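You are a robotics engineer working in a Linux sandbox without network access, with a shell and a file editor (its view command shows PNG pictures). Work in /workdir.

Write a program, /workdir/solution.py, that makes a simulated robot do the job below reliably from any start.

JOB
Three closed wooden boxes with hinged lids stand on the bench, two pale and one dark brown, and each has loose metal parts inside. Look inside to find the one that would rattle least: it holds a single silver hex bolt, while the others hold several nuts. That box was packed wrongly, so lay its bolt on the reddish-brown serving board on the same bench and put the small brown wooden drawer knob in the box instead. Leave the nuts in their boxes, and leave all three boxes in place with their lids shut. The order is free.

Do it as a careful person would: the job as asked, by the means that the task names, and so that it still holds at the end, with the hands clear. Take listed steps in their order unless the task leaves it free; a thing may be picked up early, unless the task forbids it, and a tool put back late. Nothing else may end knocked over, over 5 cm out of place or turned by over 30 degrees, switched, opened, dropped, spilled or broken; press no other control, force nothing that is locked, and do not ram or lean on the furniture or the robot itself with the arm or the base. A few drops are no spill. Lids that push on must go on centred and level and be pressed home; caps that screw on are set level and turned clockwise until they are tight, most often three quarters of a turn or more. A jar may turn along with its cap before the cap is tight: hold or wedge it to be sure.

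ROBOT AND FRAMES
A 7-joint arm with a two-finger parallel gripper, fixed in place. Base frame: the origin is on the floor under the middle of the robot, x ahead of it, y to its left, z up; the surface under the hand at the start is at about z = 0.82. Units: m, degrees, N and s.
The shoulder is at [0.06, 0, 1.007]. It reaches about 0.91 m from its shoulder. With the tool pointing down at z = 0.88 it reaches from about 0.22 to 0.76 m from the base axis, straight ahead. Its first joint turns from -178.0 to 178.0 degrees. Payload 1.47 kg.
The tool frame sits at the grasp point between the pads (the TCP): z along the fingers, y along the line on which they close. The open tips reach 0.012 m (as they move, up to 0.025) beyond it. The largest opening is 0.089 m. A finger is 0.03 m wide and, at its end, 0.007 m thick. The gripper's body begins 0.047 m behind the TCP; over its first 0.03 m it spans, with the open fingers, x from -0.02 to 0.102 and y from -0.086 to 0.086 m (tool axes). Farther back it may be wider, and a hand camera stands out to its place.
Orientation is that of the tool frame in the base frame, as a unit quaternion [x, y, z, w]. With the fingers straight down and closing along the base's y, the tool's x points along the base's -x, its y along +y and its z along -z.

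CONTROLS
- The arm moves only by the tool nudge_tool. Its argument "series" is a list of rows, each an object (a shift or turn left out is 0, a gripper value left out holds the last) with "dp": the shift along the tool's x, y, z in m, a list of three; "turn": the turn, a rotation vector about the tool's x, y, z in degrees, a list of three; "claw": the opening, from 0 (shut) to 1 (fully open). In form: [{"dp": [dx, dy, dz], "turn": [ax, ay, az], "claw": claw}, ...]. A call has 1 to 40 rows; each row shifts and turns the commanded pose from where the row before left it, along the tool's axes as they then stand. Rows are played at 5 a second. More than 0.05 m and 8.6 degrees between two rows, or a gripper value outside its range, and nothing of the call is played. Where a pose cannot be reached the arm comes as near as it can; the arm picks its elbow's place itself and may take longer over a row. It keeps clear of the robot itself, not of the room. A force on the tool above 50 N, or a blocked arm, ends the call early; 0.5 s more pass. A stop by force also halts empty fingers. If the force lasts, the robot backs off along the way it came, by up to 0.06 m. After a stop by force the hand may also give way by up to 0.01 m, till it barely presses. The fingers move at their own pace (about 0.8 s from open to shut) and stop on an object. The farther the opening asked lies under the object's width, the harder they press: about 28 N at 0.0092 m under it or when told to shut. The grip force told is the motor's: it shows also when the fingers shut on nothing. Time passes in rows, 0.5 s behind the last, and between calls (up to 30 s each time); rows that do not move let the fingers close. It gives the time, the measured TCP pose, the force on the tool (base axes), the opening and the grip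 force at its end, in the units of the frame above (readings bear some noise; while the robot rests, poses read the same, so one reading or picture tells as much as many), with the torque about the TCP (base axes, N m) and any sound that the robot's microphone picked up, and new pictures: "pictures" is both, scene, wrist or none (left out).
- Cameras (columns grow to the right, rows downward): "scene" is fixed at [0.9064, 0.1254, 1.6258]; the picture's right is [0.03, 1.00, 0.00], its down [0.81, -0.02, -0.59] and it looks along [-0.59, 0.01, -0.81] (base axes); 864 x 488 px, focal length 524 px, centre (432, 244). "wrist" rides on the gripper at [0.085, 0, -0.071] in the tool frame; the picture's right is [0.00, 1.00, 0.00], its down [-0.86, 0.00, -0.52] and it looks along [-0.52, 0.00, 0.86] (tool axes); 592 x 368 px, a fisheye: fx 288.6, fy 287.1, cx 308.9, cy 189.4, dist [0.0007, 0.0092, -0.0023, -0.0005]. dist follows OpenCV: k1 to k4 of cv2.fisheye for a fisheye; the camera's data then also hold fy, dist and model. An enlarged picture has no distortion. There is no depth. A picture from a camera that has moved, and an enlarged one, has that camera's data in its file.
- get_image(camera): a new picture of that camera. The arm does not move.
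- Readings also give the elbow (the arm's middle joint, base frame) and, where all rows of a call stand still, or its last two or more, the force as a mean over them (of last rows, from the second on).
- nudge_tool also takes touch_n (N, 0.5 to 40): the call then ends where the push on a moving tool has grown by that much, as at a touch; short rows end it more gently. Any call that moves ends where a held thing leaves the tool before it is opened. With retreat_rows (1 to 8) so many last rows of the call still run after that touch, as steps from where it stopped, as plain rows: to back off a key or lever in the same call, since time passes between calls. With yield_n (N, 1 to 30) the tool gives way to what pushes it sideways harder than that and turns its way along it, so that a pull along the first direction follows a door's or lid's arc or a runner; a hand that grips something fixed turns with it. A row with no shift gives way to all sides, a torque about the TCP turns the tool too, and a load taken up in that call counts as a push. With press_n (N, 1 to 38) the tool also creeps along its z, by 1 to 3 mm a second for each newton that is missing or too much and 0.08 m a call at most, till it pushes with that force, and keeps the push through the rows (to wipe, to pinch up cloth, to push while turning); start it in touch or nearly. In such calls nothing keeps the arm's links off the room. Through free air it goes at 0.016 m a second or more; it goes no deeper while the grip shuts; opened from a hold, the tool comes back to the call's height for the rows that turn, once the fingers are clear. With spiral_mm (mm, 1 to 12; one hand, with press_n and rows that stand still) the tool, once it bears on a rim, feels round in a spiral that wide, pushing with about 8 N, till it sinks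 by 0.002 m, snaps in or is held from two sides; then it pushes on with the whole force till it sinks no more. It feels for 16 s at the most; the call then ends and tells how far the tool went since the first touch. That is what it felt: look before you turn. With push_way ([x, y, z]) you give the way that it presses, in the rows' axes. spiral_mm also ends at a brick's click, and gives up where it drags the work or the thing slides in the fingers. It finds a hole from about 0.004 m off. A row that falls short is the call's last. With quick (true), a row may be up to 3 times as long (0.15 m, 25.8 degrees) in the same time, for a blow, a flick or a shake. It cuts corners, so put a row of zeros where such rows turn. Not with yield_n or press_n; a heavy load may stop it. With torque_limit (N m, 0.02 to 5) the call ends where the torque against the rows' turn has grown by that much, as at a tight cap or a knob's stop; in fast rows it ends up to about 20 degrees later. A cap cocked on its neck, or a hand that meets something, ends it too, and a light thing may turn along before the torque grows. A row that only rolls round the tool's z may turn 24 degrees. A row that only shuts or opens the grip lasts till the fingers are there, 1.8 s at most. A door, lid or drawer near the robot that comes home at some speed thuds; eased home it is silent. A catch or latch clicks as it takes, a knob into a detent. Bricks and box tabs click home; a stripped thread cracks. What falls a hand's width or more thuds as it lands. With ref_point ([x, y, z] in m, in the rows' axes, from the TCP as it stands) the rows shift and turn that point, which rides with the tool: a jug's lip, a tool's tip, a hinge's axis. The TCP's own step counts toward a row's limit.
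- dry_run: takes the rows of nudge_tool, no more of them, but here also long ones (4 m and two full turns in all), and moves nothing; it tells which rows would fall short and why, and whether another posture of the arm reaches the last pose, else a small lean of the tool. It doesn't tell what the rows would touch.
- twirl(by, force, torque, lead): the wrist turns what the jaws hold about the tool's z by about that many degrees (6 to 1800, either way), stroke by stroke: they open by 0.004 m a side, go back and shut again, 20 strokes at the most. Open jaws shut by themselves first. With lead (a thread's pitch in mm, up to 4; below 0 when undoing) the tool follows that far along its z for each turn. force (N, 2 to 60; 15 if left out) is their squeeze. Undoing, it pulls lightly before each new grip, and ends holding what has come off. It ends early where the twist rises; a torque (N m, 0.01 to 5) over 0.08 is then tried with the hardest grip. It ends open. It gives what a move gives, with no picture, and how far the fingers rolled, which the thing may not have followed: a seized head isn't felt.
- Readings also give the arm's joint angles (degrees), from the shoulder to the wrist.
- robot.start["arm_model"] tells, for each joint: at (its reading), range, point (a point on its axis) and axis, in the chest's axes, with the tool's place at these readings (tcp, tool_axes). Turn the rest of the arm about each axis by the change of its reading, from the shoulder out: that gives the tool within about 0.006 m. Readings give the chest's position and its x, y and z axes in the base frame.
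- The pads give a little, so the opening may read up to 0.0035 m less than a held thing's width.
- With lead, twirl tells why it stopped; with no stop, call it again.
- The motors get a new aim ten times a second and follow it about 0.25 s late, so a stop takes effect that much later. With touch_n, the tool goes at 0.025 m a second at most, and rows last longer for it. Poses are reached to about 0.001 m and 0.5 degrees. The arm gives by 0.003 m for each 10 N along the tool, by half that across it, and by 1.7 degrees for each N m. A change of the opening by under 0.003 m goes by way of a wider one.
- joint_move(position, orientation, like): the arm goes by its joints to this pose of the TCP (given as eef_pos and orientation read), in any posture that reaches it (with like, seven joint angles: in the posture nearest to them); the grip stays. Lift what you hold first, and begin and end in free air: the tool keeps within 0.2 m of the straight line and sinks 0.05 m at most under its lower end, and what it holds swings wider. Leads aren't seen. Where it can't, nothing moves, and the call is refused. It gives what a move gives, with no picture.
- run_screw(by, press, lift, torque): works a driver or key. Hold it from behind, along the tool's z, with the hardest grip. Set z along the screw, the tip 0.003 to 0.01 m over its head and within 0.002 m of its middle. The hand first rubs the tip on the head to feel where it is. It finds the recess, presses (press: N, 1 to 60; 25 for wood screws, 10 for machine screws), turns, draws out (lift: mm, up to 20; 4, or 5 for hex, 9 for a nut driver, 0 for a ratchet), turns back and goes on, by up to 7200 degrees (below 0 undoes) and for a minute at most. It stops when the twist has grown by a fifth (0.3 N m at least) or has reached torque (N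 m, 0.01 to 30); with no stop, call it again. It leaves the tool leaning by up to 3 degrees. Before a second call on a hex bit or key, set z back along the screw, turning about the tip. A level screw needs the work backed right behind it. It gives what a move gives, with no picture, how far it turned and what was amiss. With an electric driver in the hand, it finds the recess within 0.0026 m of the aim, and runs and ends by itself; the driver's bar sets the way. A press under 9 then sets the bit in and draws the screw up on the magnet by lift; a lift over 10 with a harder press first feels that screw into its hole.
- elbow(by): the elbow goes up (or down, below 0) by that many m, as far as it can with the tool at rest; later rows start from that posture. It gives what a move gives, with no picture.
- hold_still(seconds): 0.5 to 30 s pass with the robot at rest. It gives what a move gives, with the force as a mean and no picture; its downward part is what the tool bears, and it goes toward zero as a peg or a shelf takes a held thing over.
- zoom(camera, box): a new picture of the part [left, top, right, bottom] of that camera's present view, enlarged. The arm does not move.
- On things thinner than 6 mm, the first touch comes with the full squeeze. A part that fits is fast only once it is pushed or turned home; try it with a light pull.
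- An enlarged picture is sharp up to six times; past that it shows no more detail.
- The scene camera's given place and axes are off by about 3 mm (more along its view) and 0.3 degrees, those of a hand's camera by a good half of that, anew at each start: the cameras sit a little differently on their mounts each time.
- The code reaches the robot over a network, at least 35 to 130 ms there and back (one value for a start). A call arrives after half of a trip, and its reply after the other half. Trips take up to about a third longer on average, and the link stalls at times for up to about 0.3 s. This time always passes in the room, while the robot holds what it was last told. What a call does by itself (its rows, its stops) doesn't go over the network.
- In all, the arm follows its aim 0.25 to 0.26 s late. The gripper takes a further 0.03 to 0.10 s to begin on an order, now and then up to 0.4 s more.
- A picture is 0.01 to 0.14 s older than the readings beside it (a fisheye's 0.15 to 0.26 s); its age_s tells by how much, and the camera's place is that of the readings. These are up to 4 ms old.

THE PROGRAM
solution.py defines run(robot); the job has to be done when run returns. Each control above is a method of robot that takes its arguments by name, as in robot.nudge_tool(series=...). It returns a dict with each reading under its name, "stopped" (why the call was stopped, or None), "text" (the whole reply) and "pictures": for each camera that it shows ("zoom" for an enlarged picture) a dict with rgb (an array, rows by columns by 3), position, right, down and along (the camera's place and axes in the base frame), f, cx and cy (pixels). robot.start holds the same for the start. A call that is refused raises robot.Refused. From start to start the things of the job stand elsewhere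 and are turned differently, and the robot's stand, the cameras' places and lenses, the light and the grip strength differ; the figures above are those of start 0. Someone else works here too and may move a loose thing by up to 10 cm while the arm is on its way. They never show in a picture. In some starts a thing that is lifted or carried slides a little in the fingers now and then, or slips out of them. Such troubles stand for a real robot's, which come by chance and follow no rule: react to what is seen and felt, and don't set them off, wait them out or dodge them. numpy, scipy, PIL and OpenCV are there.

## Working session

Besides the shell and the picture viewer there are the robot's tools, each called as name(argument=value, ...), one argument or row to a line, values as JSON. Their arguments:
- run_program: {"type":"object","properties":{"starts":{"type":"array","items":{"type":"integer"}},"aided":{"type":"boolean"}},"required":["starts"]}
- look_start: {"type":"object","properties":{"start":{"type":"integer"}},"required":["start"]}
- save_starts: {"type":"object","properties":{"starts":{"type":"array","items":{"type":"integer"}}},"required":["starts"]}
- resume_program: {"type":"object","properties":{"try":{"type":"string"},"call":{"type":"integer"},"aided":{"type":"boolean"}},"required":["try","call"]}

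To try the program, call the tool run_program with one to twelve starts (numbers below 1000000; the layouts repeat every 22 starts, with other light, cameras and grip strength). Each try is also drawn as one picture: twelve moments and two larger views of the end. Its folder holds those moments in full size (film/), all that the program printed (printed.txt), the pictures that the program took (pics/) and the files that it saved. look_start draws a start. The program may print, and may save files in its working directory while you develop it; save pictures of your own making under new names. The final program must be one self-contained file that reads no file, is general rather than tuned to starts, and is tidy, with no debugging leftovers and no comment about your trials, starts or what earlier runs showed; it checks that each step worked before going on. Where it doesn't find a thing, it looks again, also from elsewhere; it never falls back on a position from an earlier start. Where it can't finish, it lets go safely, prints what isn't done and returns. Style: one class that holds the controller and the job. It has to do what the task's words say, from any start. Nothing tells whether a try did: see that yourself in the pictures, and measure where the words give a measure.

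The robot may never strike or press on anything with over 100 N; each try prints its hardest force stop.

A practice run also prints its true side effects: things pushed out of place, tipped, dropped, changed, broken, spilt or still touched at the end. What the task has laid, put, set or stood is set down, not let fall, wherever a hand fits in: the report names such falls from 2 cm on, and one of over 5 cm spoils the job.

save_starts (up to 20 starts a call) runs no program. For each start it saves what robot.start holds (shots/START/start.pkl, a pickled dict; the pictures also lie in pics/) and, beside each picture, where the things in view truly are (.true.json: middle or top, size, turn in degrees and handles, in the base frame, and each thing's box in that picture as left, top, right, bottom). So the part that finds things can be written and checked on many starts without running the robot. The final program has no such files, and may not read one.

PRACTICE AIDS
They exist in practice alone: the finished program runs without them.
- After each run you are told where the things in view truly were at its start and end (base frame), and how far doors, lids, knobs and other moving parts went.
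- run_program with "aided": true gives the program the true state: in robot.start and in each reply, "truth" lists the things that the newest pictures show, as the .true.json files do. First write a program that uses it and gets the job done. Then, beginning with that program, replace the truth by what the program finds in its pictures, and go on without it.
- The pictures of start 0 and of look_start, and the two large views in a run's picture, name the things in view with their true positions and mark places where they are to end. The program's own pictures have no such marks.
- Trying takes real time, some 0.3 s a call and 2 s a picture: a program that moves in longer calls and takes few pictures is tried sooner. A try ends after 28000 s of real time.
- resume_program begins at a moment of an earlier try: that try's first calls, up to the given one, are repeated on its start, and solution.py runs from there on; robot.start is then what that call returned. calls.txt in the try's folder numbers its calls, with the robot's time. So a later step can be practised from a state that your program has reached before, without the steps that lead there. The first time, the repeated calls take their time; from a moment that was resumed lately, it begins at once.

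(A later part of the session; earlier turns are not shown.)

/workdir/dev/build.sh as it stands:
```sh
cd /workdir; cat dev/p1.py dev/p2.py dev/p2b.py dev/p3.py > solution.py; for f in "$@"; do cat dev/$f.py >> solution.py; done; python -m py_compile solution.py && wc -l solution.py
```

```bash
cd /workdir && cp dev/p1.py dev/p1_v5.py; cp dev/p2.py dev/p2_v5.py; cp dev/p2b.py dev/p2b_v5.py; cp dev/p3.py dev/p3_v5.py; sh dev/build.sh && python - <<'E'
import ast,re
src=open('solution.py').read()
t=ast.parse(src)
cls=[n for n in t.body if isinstance(n,ast.ClassDef)][0]
names=[]
for n in cls.body:
    if isinstance(n,ast.Assign): names+= [x.id for x in n.targets]
    if isinstance(n,ast.FunctionDef): names.append(n.name)
for n in names:
    if len(re.findall(r'self\.'+n+r'\b',src))==0: print('unused',n)
for n in ('itertools','cv2','ndimage','sparse','dijkstra','Rotation','Item'):
    print(n,len(re.findall(r'\b'+n+r'\b',src)))
# unused locals / args
for f in ast.walk(cls):
    if isinstance(f,ast.FunctionDef):
        st={x.id for x in ast.walk(f) if isinstance(x,ast.Name) and isinstance(x.ctx,ast.Store)}|{a.arg for a in f.args.args}
        ld={x.id for x in ast.walk(f) if isinstance(x,ast.Name) and isinstance(x.ctx,ast.Load)}
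        u=st-ld-{'_','self'}
        if u: print(f.name,u)
attrs=set(re.findall(r'self\.(\w+)',src))
print([a for a in attrs if len(re.findall(r'self\.'+a+r'\b',src))==1 and a not in names])
print(re.findall(r'open\(|truth|pickle|json|imwrite|trace',src))
E
grep -n '#' solution.py | grep -v -- '-----'; grep -n 'print(' solution.py
```

```text
1400 solution.py
unused __init__
unused run
itertools 10
cv2 22
ndimage 12
sparse 3
dijkstra 2
Rotation 10
Item 14
[]
[]
23:    # A box's pose is (x, y, yaw, lid angle); its own x runs from the tab to the hinge.
37:    GRAZE = 0.001  # the fingertips' gap to the ground in a grip that is felt for
38:    SURE = 1.1  # a sighting that scores less is doubtful
1142:                if thing is self.bolt:  # the knob's stem throws a slanting view off
847:                print(f"Passing over a part of the bench: {error}")
930:                print(f"Passing over something like the {thing.name}: {error}")
1369:            print(f"Trouble: {error}")
1396:        print("Not done: " + ", ".join(missing) + "." if missing else "The job is done.")
```

run_program(
  starts=[100,101,102,103,104,105,106,107,108,109,110],
)

```text
start 100: the program ran to its end; ended at 169 s after 104 calls; force stops 0; side effects: none; picture: runs/026_start100/film.png
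truly, at the start (base frame, m): hinged box lid middle [0.418, 0.27, 0.886], turned to -0.0 degrees (shut 0.0, open 100.0); serving board middle [0.543, 0.081, 0.828], turned 92.0 degrees; drawer knob middle [0.555, 0.246, 0.837], turned -108.0 degrees; hinged box lid middle [0.418, 0.49, 0.886], turned to -0.0 degrees (shut 0.0, open 100.0); hinged box middle [0.42, 0.27, 0.85], turned -90.0 degrees; hinged box middle [0.42, 0.49, 0.85], turned -90.0 degrees
truly, at the end (base frame, m): hinged box lid middle [0.42, 0.271, 0.886], turned to -0.0 degrees (shut 0.0, open 100.0); hex bolt middle [0.564, 0.083, 0.841], turned -119.0 degrees; serving board middle [0.543, 0.081, 0.828], turned 92.0 degrees; hinged box middle [0.422, 0.271, 0.85], turned -90.0 degrees; hinged box lid middle [0.418, 0.49, 0.886], turned to -0.0 degrees (shut 0.0, open 100.0); hinged box lid middle [0.618, 0.44, 0.886], turned to -0.0 degrees (shut 0.0, open 100.0); hinged box middle [0.42, 0.49, 0.85], turned -90.0 degrees; hinged box middle [0.62, 0.44, 0.85], turned -90.0 degrees
truly, parts that move: hinged box lid turns from 0 (shut) to 100 (open) degrees: -0 at the start, -0 to -0 on the way, -0 at the end; hinged box lid turns from 0 (shut) to 100 (open) degrees: -0 at the start, -0 to -0 on the way, -0 at the end; hinged box lid turns from 0 (shut) to 100 (open) degrees: -0 at the start, -0 to -0 on the way, -0 at the end; third bench vice jaw slides from 0 (shut) to 60 (open) mm: 6 at the start, 6 to 6 on the way, 6 at the end; third bench vice handle turns from 0 (shut) to 5400 (open) degrees: 540 at the start, 540 to 540 on the way, 540 at the end; hinged box lid turns from 0 (shut) to 100 (open) degrees: 96.1 at the start, 96.1 to 96.3 on the way, 96.3 at the end; hinged box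 lid turns from 0 (shut) to 100 (open) degrees: 96.3 at the start, 96.3 to 96.3 on the way, 96.3 at the end; hinged box lid turns from 0 (shut) to 100 (open) degrees: -0 at the start, -0 to -0 on the way, -0 at the end
Trouble: the fingers did not get hold of the knob
The job is done.

start 101: the program ran to its end; ended at 131 s after 73 calls; force stops 0; side effects: none; picture: runs/026_start101/film.png
truly, at the start (base frame, m): hinged box lid middle [0.419, 0.32, 0.886], turned to -0.0 degrees (shut 0.0, open 100.0); serving board middle [0.522, 0.117, 0.828], turned -75.0 degrees; drawer knob middle [0.552, 0.245, 0.837], turned 140.0 degrees; hinged box middle [0.42, 0.32, 0.85], turned -90.0 degrees; hinged box lid middle [0.419, 0.54, 0.886], turned to -0.0 degrees (shut 0.0, open 100.0); hinged box middle [0.42, 0.54, 0.85], turned -90.0 degrees; hinged box lid middle [0.619, 0.49, 0.886], turned to -0.0 degrees (shut 0.0, open 100.0); hinged box middle [0.62, 0.49, 0.85], turned -90.0 degrees
truly, at the end (base frame, m): hinged box lid middle [0.42, 0.323, 0.886], turned to -0.0 degrees (shut 0.0, open 100.0); hex bolt middle [0.501, 0.115, 0.841], turned -118.0 degrees; serving board middle [0.522, 0.117, 0.828], turned -75.0 degrees; hinged box middle [0.421, 0.323, 0.85], turned -91.0 degrees; hinged box lid middle [0.419, 0.54, 0.886], turned to -0.0 degrees (shut 0.0, open 100.0); hinged box lid middle [0.619, 0.49, 0.886], turned to -0.0 degrees (shut 0.0, open 100.0); hinged box middle [0.42, 0.54, 0.85], turned -90.0 degrees; third bench vice jaw middle [0.296, -0.01, 0.788], slid to 0.006 (shut 0.0, open 0.06)
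truly, parts that move: hinged box lid turns from 0 (shut) to 100 (open) degrees: -0 at the start, -0 to -0 on the way, -0 at the end; hinged box lid turns from 0 (shut) to 100 (open) degrees: -0 at the start, -0 to -0 on the way, -0 at the end; hinged box lid turns from 0 (shut) to 100 (open) degrees: -0 at the start, -0 to -0 on the way, -0 at the end; third bench vice jaw slides from 0 (shut) to 60 (open) mm: 6 at the start, 6 to 6 on the way, 6 at the end; third bench vice handle turns from 0 (shut) to 5400 (open) degrees: 540 at the start, 540 to 540 on the way, 540 at the end; hinged box lid turns from 0 (shut) to 100 (open) degrees: 98 at the start, 98 to 98.2 on the way, 98.2 at the end; hinged box lid turns from 0 (shut) to 100 (open) degrees: 98.1 at the start, -0 to 98.1 on the way, -0 at the end; hinged box lid turns from 0 (shut) to 100 (open) degrees: 98.1 at the start, 98.1 to 98.1 on the way, 98.1 at the end
The job is done.

start 102: the program ran to its end; ended at 144 s after 80 calls; force stops 0; side effects: none; picture: runs/026_start102/film.png
truly, at the start (base frame, m): hinged box lid middle [0.469, 0.32, 0.886], turned to -0.0 degrees (shut 0.0, open 100.0); serving board middle [0.534, 0.093, 0.828], turned 87.0 degrees; drawer knob middle [0.582, 0.243, 0.837], turned -162.0 degrees; third bench vice jaw middle [0.346, -0.01, 0.788], slid to 0.006 (shut 0.0, open 0.06); third bench vice handle middle [0.298, -0.01, 0.78], turned to 540.0 degrees (shut 0.0, open 5400.0); hinged box middle [0.47, 0.32, 0.85], turned -90.0 degrees; serving board middle [0.583, -0.11, 0.828], turned -71.0 degrees
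truly, at the end (base frame, m): hinged box lid middle [0.464, 0.322, 0.886], turned to -0.0 degrees (shut 0.0, open 100.0); hex bolt middle [0.558, 0.092, 0.841], turned -119.0 degrees; serving board middle [0.534, 0.093, 0.828], turned 87.0 degrees; hinged box middle [0.466, 0.322, 0.85], turned -91.0 degrees; hinged box lid middle [0.469, 0.54, 0.886], turned to -0.0 degrees (shut 0.0, open 100.0); third bench vice jaw middle [0.346, -0.01, 0.788], slid to 0.006 (shut 0.0, open 0.06); hinged box middle [0.47, 0.54, 0.85], turned -90.0 degrees; third bench vice handle middle [0.298, -0.01, 0.78], turned to 540.0 degrees (shut 0.0, open 5400.0); hinged box lid middle [0.669, 0.49, 0.886], turned to -0.0 degrees (shut 0.0, open 100.0)
truly, parts that move: hinged box lid turns from 0 (shut) to 100 (open) degrees: -0 at the start, -0 to 97.7 on the way, -0 at the end; third bench vice jaw slides from 0 (shut) to 60 (open) mm: 6 at the start, 6 to 6 on the way, 6 at the end; third bench vice handle turns from 0 (shut) to 5400 (open) degrees: 540 at the start, 540 to 540 on the way, 540 at the end; hinged box lid turns from 0 (shut) to 100 (open) degrees: -0 at the start, -0 to -0 on the way, -0 at the end; hinged box lid turns from 0 (shut) to 100 (open) degrees: -0 at the start, -0 to -0 on the way, -0 at the end; hinged box lid turns from 0 (shut) to 100 (open) degrees: -0 at the start, -0 to -0 on the way, -0 at the end; hinged box lid turns from 0 (shut) to 100 (open) degrees: -0 at the start, -0 to -0 on the way, -0 at the end; hinged box lid turns from 0 (shut) to 100 (open) degrees: 97.6 at the start, 97.6 to 97.8 on the way, 97.8 at the end
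The job is done.

start 103: the program ran to its end; ended at 191 s after 112 calls; force stops 0; side effects: none; picture: runs/026_start103/film.png
truly, at the start (base frame, m): hinged box lid middle [0.419, 0.32, 0.886], turned to -0.0 degrees (shut 0.0, open 100.0); serving board middle [0.445, 0.106, 0.828], turned -82.0 degrees; drawer knob middle [0.669, 0.343, 0.837], turned -90.0 degrees; hinged box lid middle [0.419, 0.54, 0.886], turned to -0.0 degrees (shut 0.0, open 100.0); hinged box middle [0.42, 0.32, 0.85], turned -90.0 degrees; hinged box middle [0.42, 0.54, 0.85], turned -90.0 degrees
truly, at the end (base frame, m): hinged box lid middle [0.416, 0.323, 0.886], turned to -0.0 degrees (shut 0.0, open 100.0); hex bolt middle [0.421, 0.105, 0.841], turned -89.0 degrees; serving board middle [0.445, 0.106, 0.828], turned -82.0 degrees; hinged box middle [0.418, 0.323, 0.85], turned -90.0 degrees; hinged box lid middle [0.419, 0.54, 0.886], turned to -0.0 degrees (shut 0.0, open 100.0); hinged box lid middle [0.619, 0.49, 0.886], turned to -0.0 degrees (shut 0.0, open 100.0); hinged box middle [0.42, 0.54, 0.85], turned -90.0 degrees; third bench vice jaw middle [0.296, -0.01, 0.788], slid to 0.006 (shut 0.0, open 0.06); hinged box middle [0.62, 0.49, 0.85], turned -90.0 degrees
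truly, parts that move: hinged box lid turns from 0 (shut) to 100 (open) degrees: -0 at the start, -0 to -0 on the way, -0 at the end; hinged box lid turns from 0 (shut) to 100 (open) degrees: -0 at the start, -0 to -0 on the way, -0 at the end; hinged box lid turns from 0 (shut) to 100 (open) degrees: -0 at the start, -0 to -0 on the way, -0 at the end; third bench vice jaw slides from 0 (shut) to 60 (open) mm: 6 at the start, 6 to 6 on the way, 6 at the end; third bench vice handle turns from 0 (shut) to 5400 (open) degrees: 540 at the start, 540 to 540 on the way, 540 at the end; hinged box lid turns from 0 (shut) to 100 (open) degrees: 98.4 at the start, 98.4 to 98.4 on the way, 98.4 at the end; hinged box lid turns from 0 (shut) to 100 (open) degrees: 98.9 at the start, 98.9 to 99.1 on the way, 99.1 at the end; hinged box lid turns from 0 (shut) to 100 (open) degrees: 98.9 at the start, -0 to 99.1 on the way, -0 at the end
Trouble: the fingers did not get hold of the knob
The job is done.

start 104: the program ran to its end; ended at 156 s after 91 calls; force stops 0; side effects: none; picture: runs/026_start104/film.png
truly, at the start (base frame, m): hinged box lid middle [0.468, 0.27, 0.886], turned to -0.0 degrees (shut 0.0, open 100.0); serving board middle [0.597, 0.104, 0.828], turned -87.0 degrees; drawer knob middle [0.583, 0.254, 0.837], turned -48.0 degrees; hinged box lid middle [0.468, 0.49, 0.886], turned to -0.0 degrees (shut 0.0, open 100.0); hinged box middle [0.47, 0.27, 0.85], turned -90.0 degrees; hinged box middle [0.47, 0.49, 0.85], turned -90.0 degrees
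truly, at the end (base frame, m): hinged box lid middle [0.469, 0.27, 0.886], turned to -0.0 degrees (shut 0.0, open 100.0); hex bolt middle [0.574, 0.105, 0.841], turned -119.0 degrees; serving board middle [0.597, 0.104, 0.828], turned -87.0 degrees; hinged box middle [0.47, 0.27, 0.85], turned -91.0 degrees; hinged box lid middle [0.468, 0.49, 0.886], turned to -0.0 degrees (shut 0.0, open 100.0); hinged box middle [0.47, 0.49, 0.85], turned -90.0 degrees; hinged box lid middle [0.668, 0.44, 0.886], turned to -0.0 degrees (shut 0.0, open 100.0); hinged box middle [0.67, 0.44, 0.85], turned -90.0 degrees
truly, parts that move: hinged box lid turns from 0 (shut) to 100 (open) degrees: -0 at the start, -0 to -0 on the way, -0 at the end; hinged box lid turns from 0 (shut) to 100 (open) degrees: -0 at the start, -0 to -0 on the way, -0 at the end; hinged box lid turns from 0 (shut) to 100 (open) degrees: -0 at the start, -0 to -0 on the way, -0 at the end; third bench vice jaw slides from 0 (shut) to 60 (open) mm: 6 at the start, 6 to 6 on the way, 6 at the end; third bench vice handle turns from 0 (shut) to 5400 (open) degrees: 540 at the start, 540 to 540 on the way, 540 at the end; hinged box lid turns from 0 (shut) to 100 (open) degrees: 97.5 at the start, 97.4 to 97.5 on the way, 97.5 at the end; hinged box lid turns from 0 (shut) to 100 (open) degrees: 97.4 at the start, 97.4 to 97.4 on the way, 97.4 at the end; hinged box lid turns from 0 (shut) to 100 (open) degrees: -0 at the start, -0 to -0 on the way, -0 at the end
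The job is done.

start 105: the program ran to its end; ended at 237 s after 137 calls; force stops 0; side effects: none; picture: runs/026_start105/film.png
truly, at the start (base frame, m): hinged box lid middle [0.419, 0.27, 0.886], turned to -0.0 degrees (shut 0.0, open 100.0); serving board middle [0.487, 0.066, 0.828], turned -115.0 degrees; drawer knob middle [0.539, 0.237, 0.837], turned -2.0 degrees; hinged box middle [0.42, 0.27, 0.85], turned -90.0 degrees; third bench vice jaw middle [0.296, -0.06, 0.788], slid to 0.006 (shut 0.0, open 0.06)
truly, at the end (base frame, m): hinged box lid middle [0.425, 0.271, 0.886], turned to -0.0 degrees (shut 0.0, open 100.0); hex bolt middle [0.466, 0.077, 0.841], turned -119.0 degrees; serving board middle [0.487, 0.066, 0.828], turned -115.0 degrees; hinged box middle [0.427, 0.271, 0.85], turned -90.0 degrees; hinged box lid middle [0.419, 0.49, 0.886], turned to -0.0 degrees (shut 0.0, open 100.0); hinged box lid middle [0.619, 0.44, 0.886], turned to -0.0 degrees (shut 0.0, open 100.0); hinged box middle [0.42, 0.49, 0.85], turned -90.0 degrees; hinged box middle [0.62, 0.44, 0.85], turned -90.0 degrees
truly, parts that move: hinged box lid turns from 0 (shut) to 100 (open) degrees: -0 at the start, -0 to -0 on the way, -0 at the end; third bench vice jaw slides from 0 (shut) to 60 (open) mm: 6 at the start, 6 to 6 on the way, 6 at the end; hinged box lid turns from 0 (shut) to 100 (open) degrees: -0 at the start, -0 to -0 on the way, 0 at the end; hinged box lid turns from 0 (shut) to 100 (open) degrees: -0 at the start, -0 to -0 on the way, -0 at the end; hinged box lid turns from 0 (shut) to 100 (open) degrees: -0 at the start, -0 to -0 on the way, -0 at the end; third bench vice handle turns from 0 (shut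) to 5400 (open) degrees: 540 at the start, 540 to 540 on the way, 540 at the end; hinged box lid turns from 0 (shut) to 100 (open) degrees: 98 at the start, 97.8 to 98 on the way, 97.9 at the end; hinged box lid turns from 0 (shut) to 100 (open) degrees: -0 at the start, -0 to -0 on the way, -0 at the end
Trouble: the fingers did not get hold of the knob
The job is done.

start 106: the program ran to its end; ended at 213 s after 127 calls; force stops 0; side effects: none; picture: runs/026_start106/film.png
truly, at the start (base frame, m): hinged box lid middle [0.419, 0.27, 0.886], turned to -0.0 degrees (shut 0.0, open 100.0); serving board middle [0.621, 0.153, 0.828], turned 8.0 degrees; drawer knob middle [0.529, 0.389, 0.837], turned 21.0 degrees; hinged box middle [0.42, 0.27, 0.85], turned -90.0 degrees; third bench vice jaw middle [0.296, -0.06, 0.788], slid to 0.006 (shut 0.0, open 0.06); third bench vice handle middle [0.248, -0.06, 0.78], turned to 540.0 degrees (shut 0.0, open 5400.0)
truly, at the end (base frame, m): hinged box lid middle [0.423, 0.269, 0.886], turned to -0.0 degrees (shut 0.0, open 100.0); hex bolt middle [0.622, 0.131, 0.841], turned -118.0 degrees; serving board middle [0.621, 0.153, 0.828], turned 8.0 degrees; hinged box middle [0.424, 0.269, 0.85], turned -90.0 degrees; hinged box lid middle [0.419, 0.49, 0.886], turned to -0.0 degrees (shut 0.0, open 100.0); hinged box lid middle [0.619, 0.44, 0.886], turned to -0.0 degrees (shut 0.0, open 100.0); hinged box middle [0.42, 0.49, 0.85], turned -90.0 degrees; hinged box middle [0.62, 0.44, 0.85], turned -90.0 degrees
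truly, parts that move: hinged box lid turns from 0 (shut) to 100 (open) degrees: -0 at the start, -0 to -0 on the way, -0 at the end; third bench vice jaw slides from 0 (shut) to 60 (open) mm: 6 at the start, 6 to 6 on the way, 6 at the end; third bench vice handle turns from 0 (shut) to 5400 (open) degrees: 540 at the start, 540 to 540 on the way, 540 at the end; hinged box lid turns from 0 (shut) to 100 (open) degrees: -0 at the start, -0 to -0 on the way, -0 at the end; hinged box lid turns from 0 (shut) to 100 (open) degrees: -0 at the start, -0 to -0 on the way, -0 at the end; hinged box lid turns from 0 (shut) to 100 (open) degrees: -0 at the start, -0 to -0 on the way, -0 at the end; hinged box lid turns from 0 (shut) to 100 (open) degrees: 96.1 at the start, 96 to 96.1 on the way, 96.1 at the end; hinged box lid turns from 0 (shut) to 100 (open) degrees: -0 at the start, -0 to -0 on the way, -0 at the end
The job is done.

start 107: the program ran to its end; ended at 133 s after 81 calls; force stops 0; side effects: none; picture: runs/026_start107/film.png
truly, at the start (base frame, m): hinged box lid middle [0.469, 0.22, 0.886], turned to -0.0 degrees (shut 0.0, open 100.0); serving board middle [0.483, 0.026, 0.828], turned 98.0 degrees; drawer knob middle [0.69, 0.129, 0.837], turned 127.0 degrees; hinged box middle [0.47, 0.22, 0.85], turned -90.0 degrees; hinged box lid middle [0.469, 0.44, 0.886], turned to -0.0 degrees (shut 0.0, open 100.0)
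truly, at the end (base frame, m): hinged box lid middle [0.467, 0.22, 0.886], turned to -0.0 degrees (shut 0.0, open 100.0); hex bolt middle [0.505, 0.032, 0.841], turned -119.0 degrees; serving board middle [0.483, 0.026, 0.828], turned 98.0 degrees; hinged box middle [0.468, 0.22, 0.85], turned -91.0 degrees; hinged box lid middle [0.469, 0.44, 0.886], turned to -0.0 degrees (shut 0.0, open 100.0); hinged box middle [0.47, 0.44, 0.85], turned -90.0 degrees; hinged box lid middle [0.669, 0.39, 0.886], turned to -0.0 degrees (shut 0.0, open 100.0); hinged box middle [0.67, 0.39, 0.85], turned -90.0 degrees
truly, parts that move: hinged box lid turns from 0 (shut) to 100 (open) degrees: -0 at the start, -0 to -0 on the way, -0 at the end; hinged box lid turns from 0 (shut) to 100 (open) degrees: -0 at the start, -0 to -0 on the way, -0 at the end; hinged box lid turns from 0 (shut) to 100 (open) degrees: -0 at the start, -0 to -0 on the way, -0 at the end; third bench vice jaw slides from 0 (shut) to 60 (open) mm: 6 at the start, 6 to 6 on the way, 6 at the end; third bench vice handle turns from 0 (shut) to 5400 (open) degrees: 540 at the start, 540 to 540 on the way, 540 at the end; hinged box lid turns from 0 (shut) to 100 (open) degrees: 97 at the start, 97 to 97.1 on the way, 97.1 at the end; hinged box lid turns from 0 (shut) to 100 (open) degrees: -0 at the start, -0 to -0 on the way, -0 at the end; hinged box lid turns from 0 (shut) to 100 (open) degrees: -0 at the start, -0 to -0 on the way, -0 at the end
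The job is done.

start 108: the program ran to its end; ended at 227 s after 132 calls; force stops 0; side effects: none; picture: runs/026_start108/film.png
truly, at the start (base frame, m): hinged box lid middle [0.469, 0.27, 0.886], turned to -0.0 degrees (shut 0.0, open 100.0); serving board middle [0.661, 0.066, 0.828], turned 84.0 degrees; drawer knob middle [0.58, 0.268, 0.837], turned 174.0 degrees; hinged box middle [0.47, 0.27, 0.85], turned -90.0 degrees; third bench vice jaw middle [0.346, -0.06, 0.788], slid to 0.006 (shut 0.0, open 0.06); third bench vice handle middle [0.298, -0.06, 0.78], turned to 540.0 degrees (shut 0.0, open 5400.0); hinged box lid middle [0.469, 0.49, 0.886], turned to -0.0 degrees (shut 0.0, open 100.0)
truly, at the end (base frame, m): hinged box lid middle [0.463, 0.268, 0.886], turned to -0.0 degrees (shut 0.0, open 100.0); hex bolt middle [0.682, 0.064, 0.841], turned -120.0 degrees; serving board middle [0.661, 0.066, 0.828], turned 84.0 degrees; hinged box middle [0.464, 0.268, 0.85], turned -90.0 degrees; hinged box lid middle [0.469, 0.49, 0.886], turned to -0.0 degrees (shut 0.0, open 100.0); hinged box middle [0.47, 0.49, 0.85], turned -90.0 degrees; hinged box lid middle [0.669, 0.44, 0.886], turned to -0.0 degrees (shut 0.0, open 100.0); hinged box middle [0.67, 0.44, 0.85], turned -90.0 degrees
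truly, parts that move: hinged box lid turns from 0 (shut) to 100 (open) degrees: -0 at the start, -0 to -0 on the way, -0 at the end; third bench vice jaw slides from 0 (shut) to 60 (open) mm: 6 at the start, 6 to 6 on the way, 6 at the end; third bench vice handle turns from 0 (shut) to 5400 (open) degrees: 540 at the start, 540 to 540 on the way, 540 at the end; hinged box lid turns from 0 (shut) to 100 (open) degrees: -0 at the start, -0 to -0 on the way, -0 at the end; hinged box lid turns from 0 (shut) to 100 (open) degrees: -0 at the start, -0 to -0 on the way, -0 at the end; hinged box lid turns from 0 (shut) to 100 (open) degrees: 98.4 at the start, 98.4 to 98.4 on the way, 98.4 at the end; hinged box lid turns from 0 (shut) to 100 (open) degrees: 98.4 at the start, 98.4 to 98.5 on the way, 98.5 at the end; hinged box lid turns from 0 (shut) to 100 (open) degrees: 98.4 at the start, 98.4 to 98.4 on the way, 98.4 at the end
Trouble: the fingers did not get hold of the knob
The job is done.

start 109: the program ran to its end; ended at 140 s after 94 calls; force stops 0; side effects: none; picture: runs/026_start109/film.png
truly, at the start (base frame, m): hinged box lid middle [0.469, 0.22, 0.886], turned to -0.0 degrees (shut 0.0, open 100.0); serving board middle [0.573, 0.031, 0.828], turned -78.0 degrees; drawer knob middle [0.646, 0.153, 0.837], turned 43.0 degrees; third bench vice jaw middle [0.346, -0.11, 0.788], slid to 0.006 (shut 0.0, open 0.06)
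truly, at the end (base frame, m): hinged box lid middle [0.475, 0.218, 0.886], turned to -0.0 degrees (shut 0.0, open 100.0); hex bolt middle [0.549, 0.028, 0.841], turned -119.0 degrees; serving board middle [0.573, 0.031, 0.828], turned -78.0 degrees; hinged box middle [0.477, 0.218, 0.85], turned -90.0 degrees; hinged box lid middle [0.469, 0.44, 0.886], turned to -0.0 degrees (shut 0.0, open 100.0); hinged box middle [0.47, 0.44, 0.85], turned -90.0 degrees; hinged box lid middle [0.669, 0.39, 0.886], turned to -0.0 degrees (shut 0.0, open 100.0); hinged box middle [0.67, 0.39, 0.85], turned -90.0 degrees
truly, parts that move: hinged box lid turns from 0 (shut) to 100 (open) degrees: -0 at the start, -0 to -0 on the way, -0 at the end; third bench vice jaw slides from 0 (shut) to 60 (open) mm: 6 at the start, 6 to 6 on the way, 6 at the end; hinged box lid turns from 0 (shut) to 100 (open) degrees: -0 at the start, -0 to -0 on the way, -0 at the end; hinged box lid turns from 0 (shut) to 100 (open) degrees: -0 at the start, -0 to -0 on the way, -0 at the end; hinged box lid turns from 0 (shut) to 100 (open) degrees: -0 at the start, -0 to -0 on the way, -0 at the end; third bench vice handle turns from 0 (shut) to 5400 (open) degrees: 540 at the start, 540 to 540 on the way, 540 at the end; hinged box lid turns from 0 (shut) to 100 (open) degrees: 97.3 at the start, 97.3 to 97.3 on the way, 97.3 at the end; hinged box lid turns from 0 (shut) to 100 (open) degrees: 97.6 at the start, 97.6 to 97.7 on the way, 97.7 at the end
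The job is done.

start 110: the program ran to its end; ended at 142 s after 90 calls; force stops 0; side effects: none; picture: runs/026_start110/film.png
truly, at the start (base frame, m): hinged box lid middle [0.469, 0.27, 0.886], turned to -0.0 degrees (shut 0.0, open 100.0); serving board middle [0.475, 0.051, 0.828], turned -105.0 degrees; drawer knob middle [0.668, 0.183, 0.837], turned -103.0 degrees; third bench vice jaw middle [0.346, -0.06, 0.788], slid to 0.006 (shut 0.0, open 0.06); serving board middle [0.583, -0.16, 0.828], turned -71.0 degrees; third bench vice handle middle [0.298, -0.06, 0.78], turned to 540.0 degrees (shut 0.0, open 5400.0); offcut middle [0.46, -0.39, 0.838], turned -90.0 degrees
truly, at the end (base frame, m): hinged box lid middle [0.469, 0.271, 0.886], turned to -0.0 degrees (shut 0.0, open 100.0); hex bolt middle [0.45, 0.057, 0.841], turned -118.0 degrees; serving board middle [0.475, 0.051, 0.828], turned -105.0 degrees; hinged box middle [0.471, 0.271, 0.85], turned -90.0 degrees; hinged box lid middle [0.469, 0.49, 0.886], turned to -0.0 degrees (shut 0.0, open 100.0); hinged box middle [0.47, 0.49, 0.85], turned -90.0 degrees; hinged box lid middle [0.669, 0.44, 0.886], turned to -0.0 degrees (shut 0.0, open 100.0); hinged box middle [0.67, 0.44, 0.85], turned -90.0 degrees
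truly, parts that move: hinged box lid turns from 0 (shut) to 100 (open) degrees: -0 at the start, -0 to 97.6 on the way, -0 at the end; third bench vice jaw slides from 0 (shut) to 60 (open) mm: 6 at the start, 6 to 6 on the way, 6 at the end; third bench vice handle turns from 0 (shut) to 5400 (open) degrees: 540 at the start, 540 to 540 on the way, 540 at the end; hinged box lid turns from 0 (shut) to 100 (open) degrees: -0 at the start, -0 to -0 on the way, -0 at the end; hinged box lid turns from 0 (shut) to 100 (open) degrees: -0 at the start, -0 to -0 on the way, -0 at the end; hinged box lid turns from 0 (shut) to 100 (open) degrees: -0 at the start, -0 to -0 on the way, -0 at the end; hinged box lid turns from 0 (shut) to 100 (open) degrees: 97.5 at the start, 97.5 to 97.6 on the way, 97.6 at the end; hinged box lid turns from 0 (shut) to 100 (open) degrees: 97.6 at the start, 97.6 to 97.6 on the way, 97.6 at the end
The job is done.
```

```bash
cd /workdir && cat runs/026_start100/calls.txt | tail -32; ls runs/026_start100/pics | tail -20; ls runs/026_start100/film
```

```text
73 114.4 s zoom
74 119.0 s nudge_tool
75 120.4 s nudge_tool
76 121.5 s nudge_tool
77 126.3 s nudge_tool
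78 129.6 s nudge_tool
79 132.0 s nudge_tool
80 133.2 s nudge_tool
81 135.3 s nudge_tool
82 136.5 s nudge_tool
83 136.5 s get_image
84 136.7 s zoom
85 137.9 s nudge_tool
86 138.0 s get_image
87 139.5 s nudge_tool
88 141.7 s nudge_tool
89 142.4 s nudge_tool
90 143.6 s nudge_tool
91 151.1 s nudge_tool
92 152.3 s nudge_tool
93 153.4 s nudge_tool
94 153.5 s get_image
95 157.2 s nudge_tool
96 158.0 s elbow
97 158.8 s nudge_tool
98 158.8 s get_image
99 163.0 s nudge_tool
100 163.9 s elbow
101 163.9 s get_image
102 164.0 s zoom
103 168.5 s nudge_tool
104 169.2 s nudge_tool
086_zoom.json
086_zoom.png
089_wrist.json
089_wrist.png
090_zoom.json
090_zoom.png
103_wrist.json
103_wrist.png
104_zoom.json
104_zoom.png
106_wrist.json
106_wrist.png
116_wrist.json
116_wrist.png
120_wrist.json
120_wrist.png
124_wrist.json
124_wrist.png
125_zoom.json
125_zoom.png
00_0s.png
01_14s.png
02_25s.png
03_46s.png
04_57s.png
05_71s.png
06_83s.png
07_94s.png
08_110s.png
09_133s.png
10_151s.png
11_169s.png
```

```bash
cd /workdir && cat > dev/ends.py <<'E'
import sys,glob,os
from PIL import Image,ImageDraw
runs=[d for p in sys.argv[1:] for d in sorted(glob.glob('/workdir/runs/'+p+'*'))]
W,H=200,160; cols=2
M=Image.new('RGB',(cols*(2*W+280),((len(runs)+cols-1)//cols)*H))
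for i,d in enumerate(runs):
    z=sorted(glob.glob(d+'/pics/*_zoom.png')); f=sorted(glob.glob(d+'/film/*.png'))[-1]
    x,y=(i%cols)*(2*W+280),(i//cols)*H
    M.paste(Image.open(z[-2]).convert('RGB').resize((W,H)),(x,y)); M.paste(Image.open(z[-1]).convert('RGB').resize((W,H)),(x+W,y))
    M.paste(Image.open(f).convert('RGB').resize((280,H)),(x+2*W,y))
    ImageDraw.Draw(M).text((x+3,y+3),os.path.basename(d),fill=(0,255,0))
M.save('/workdir/view/ends.png')
E
python dev/ends.py 026
```

```text
(no output)
```

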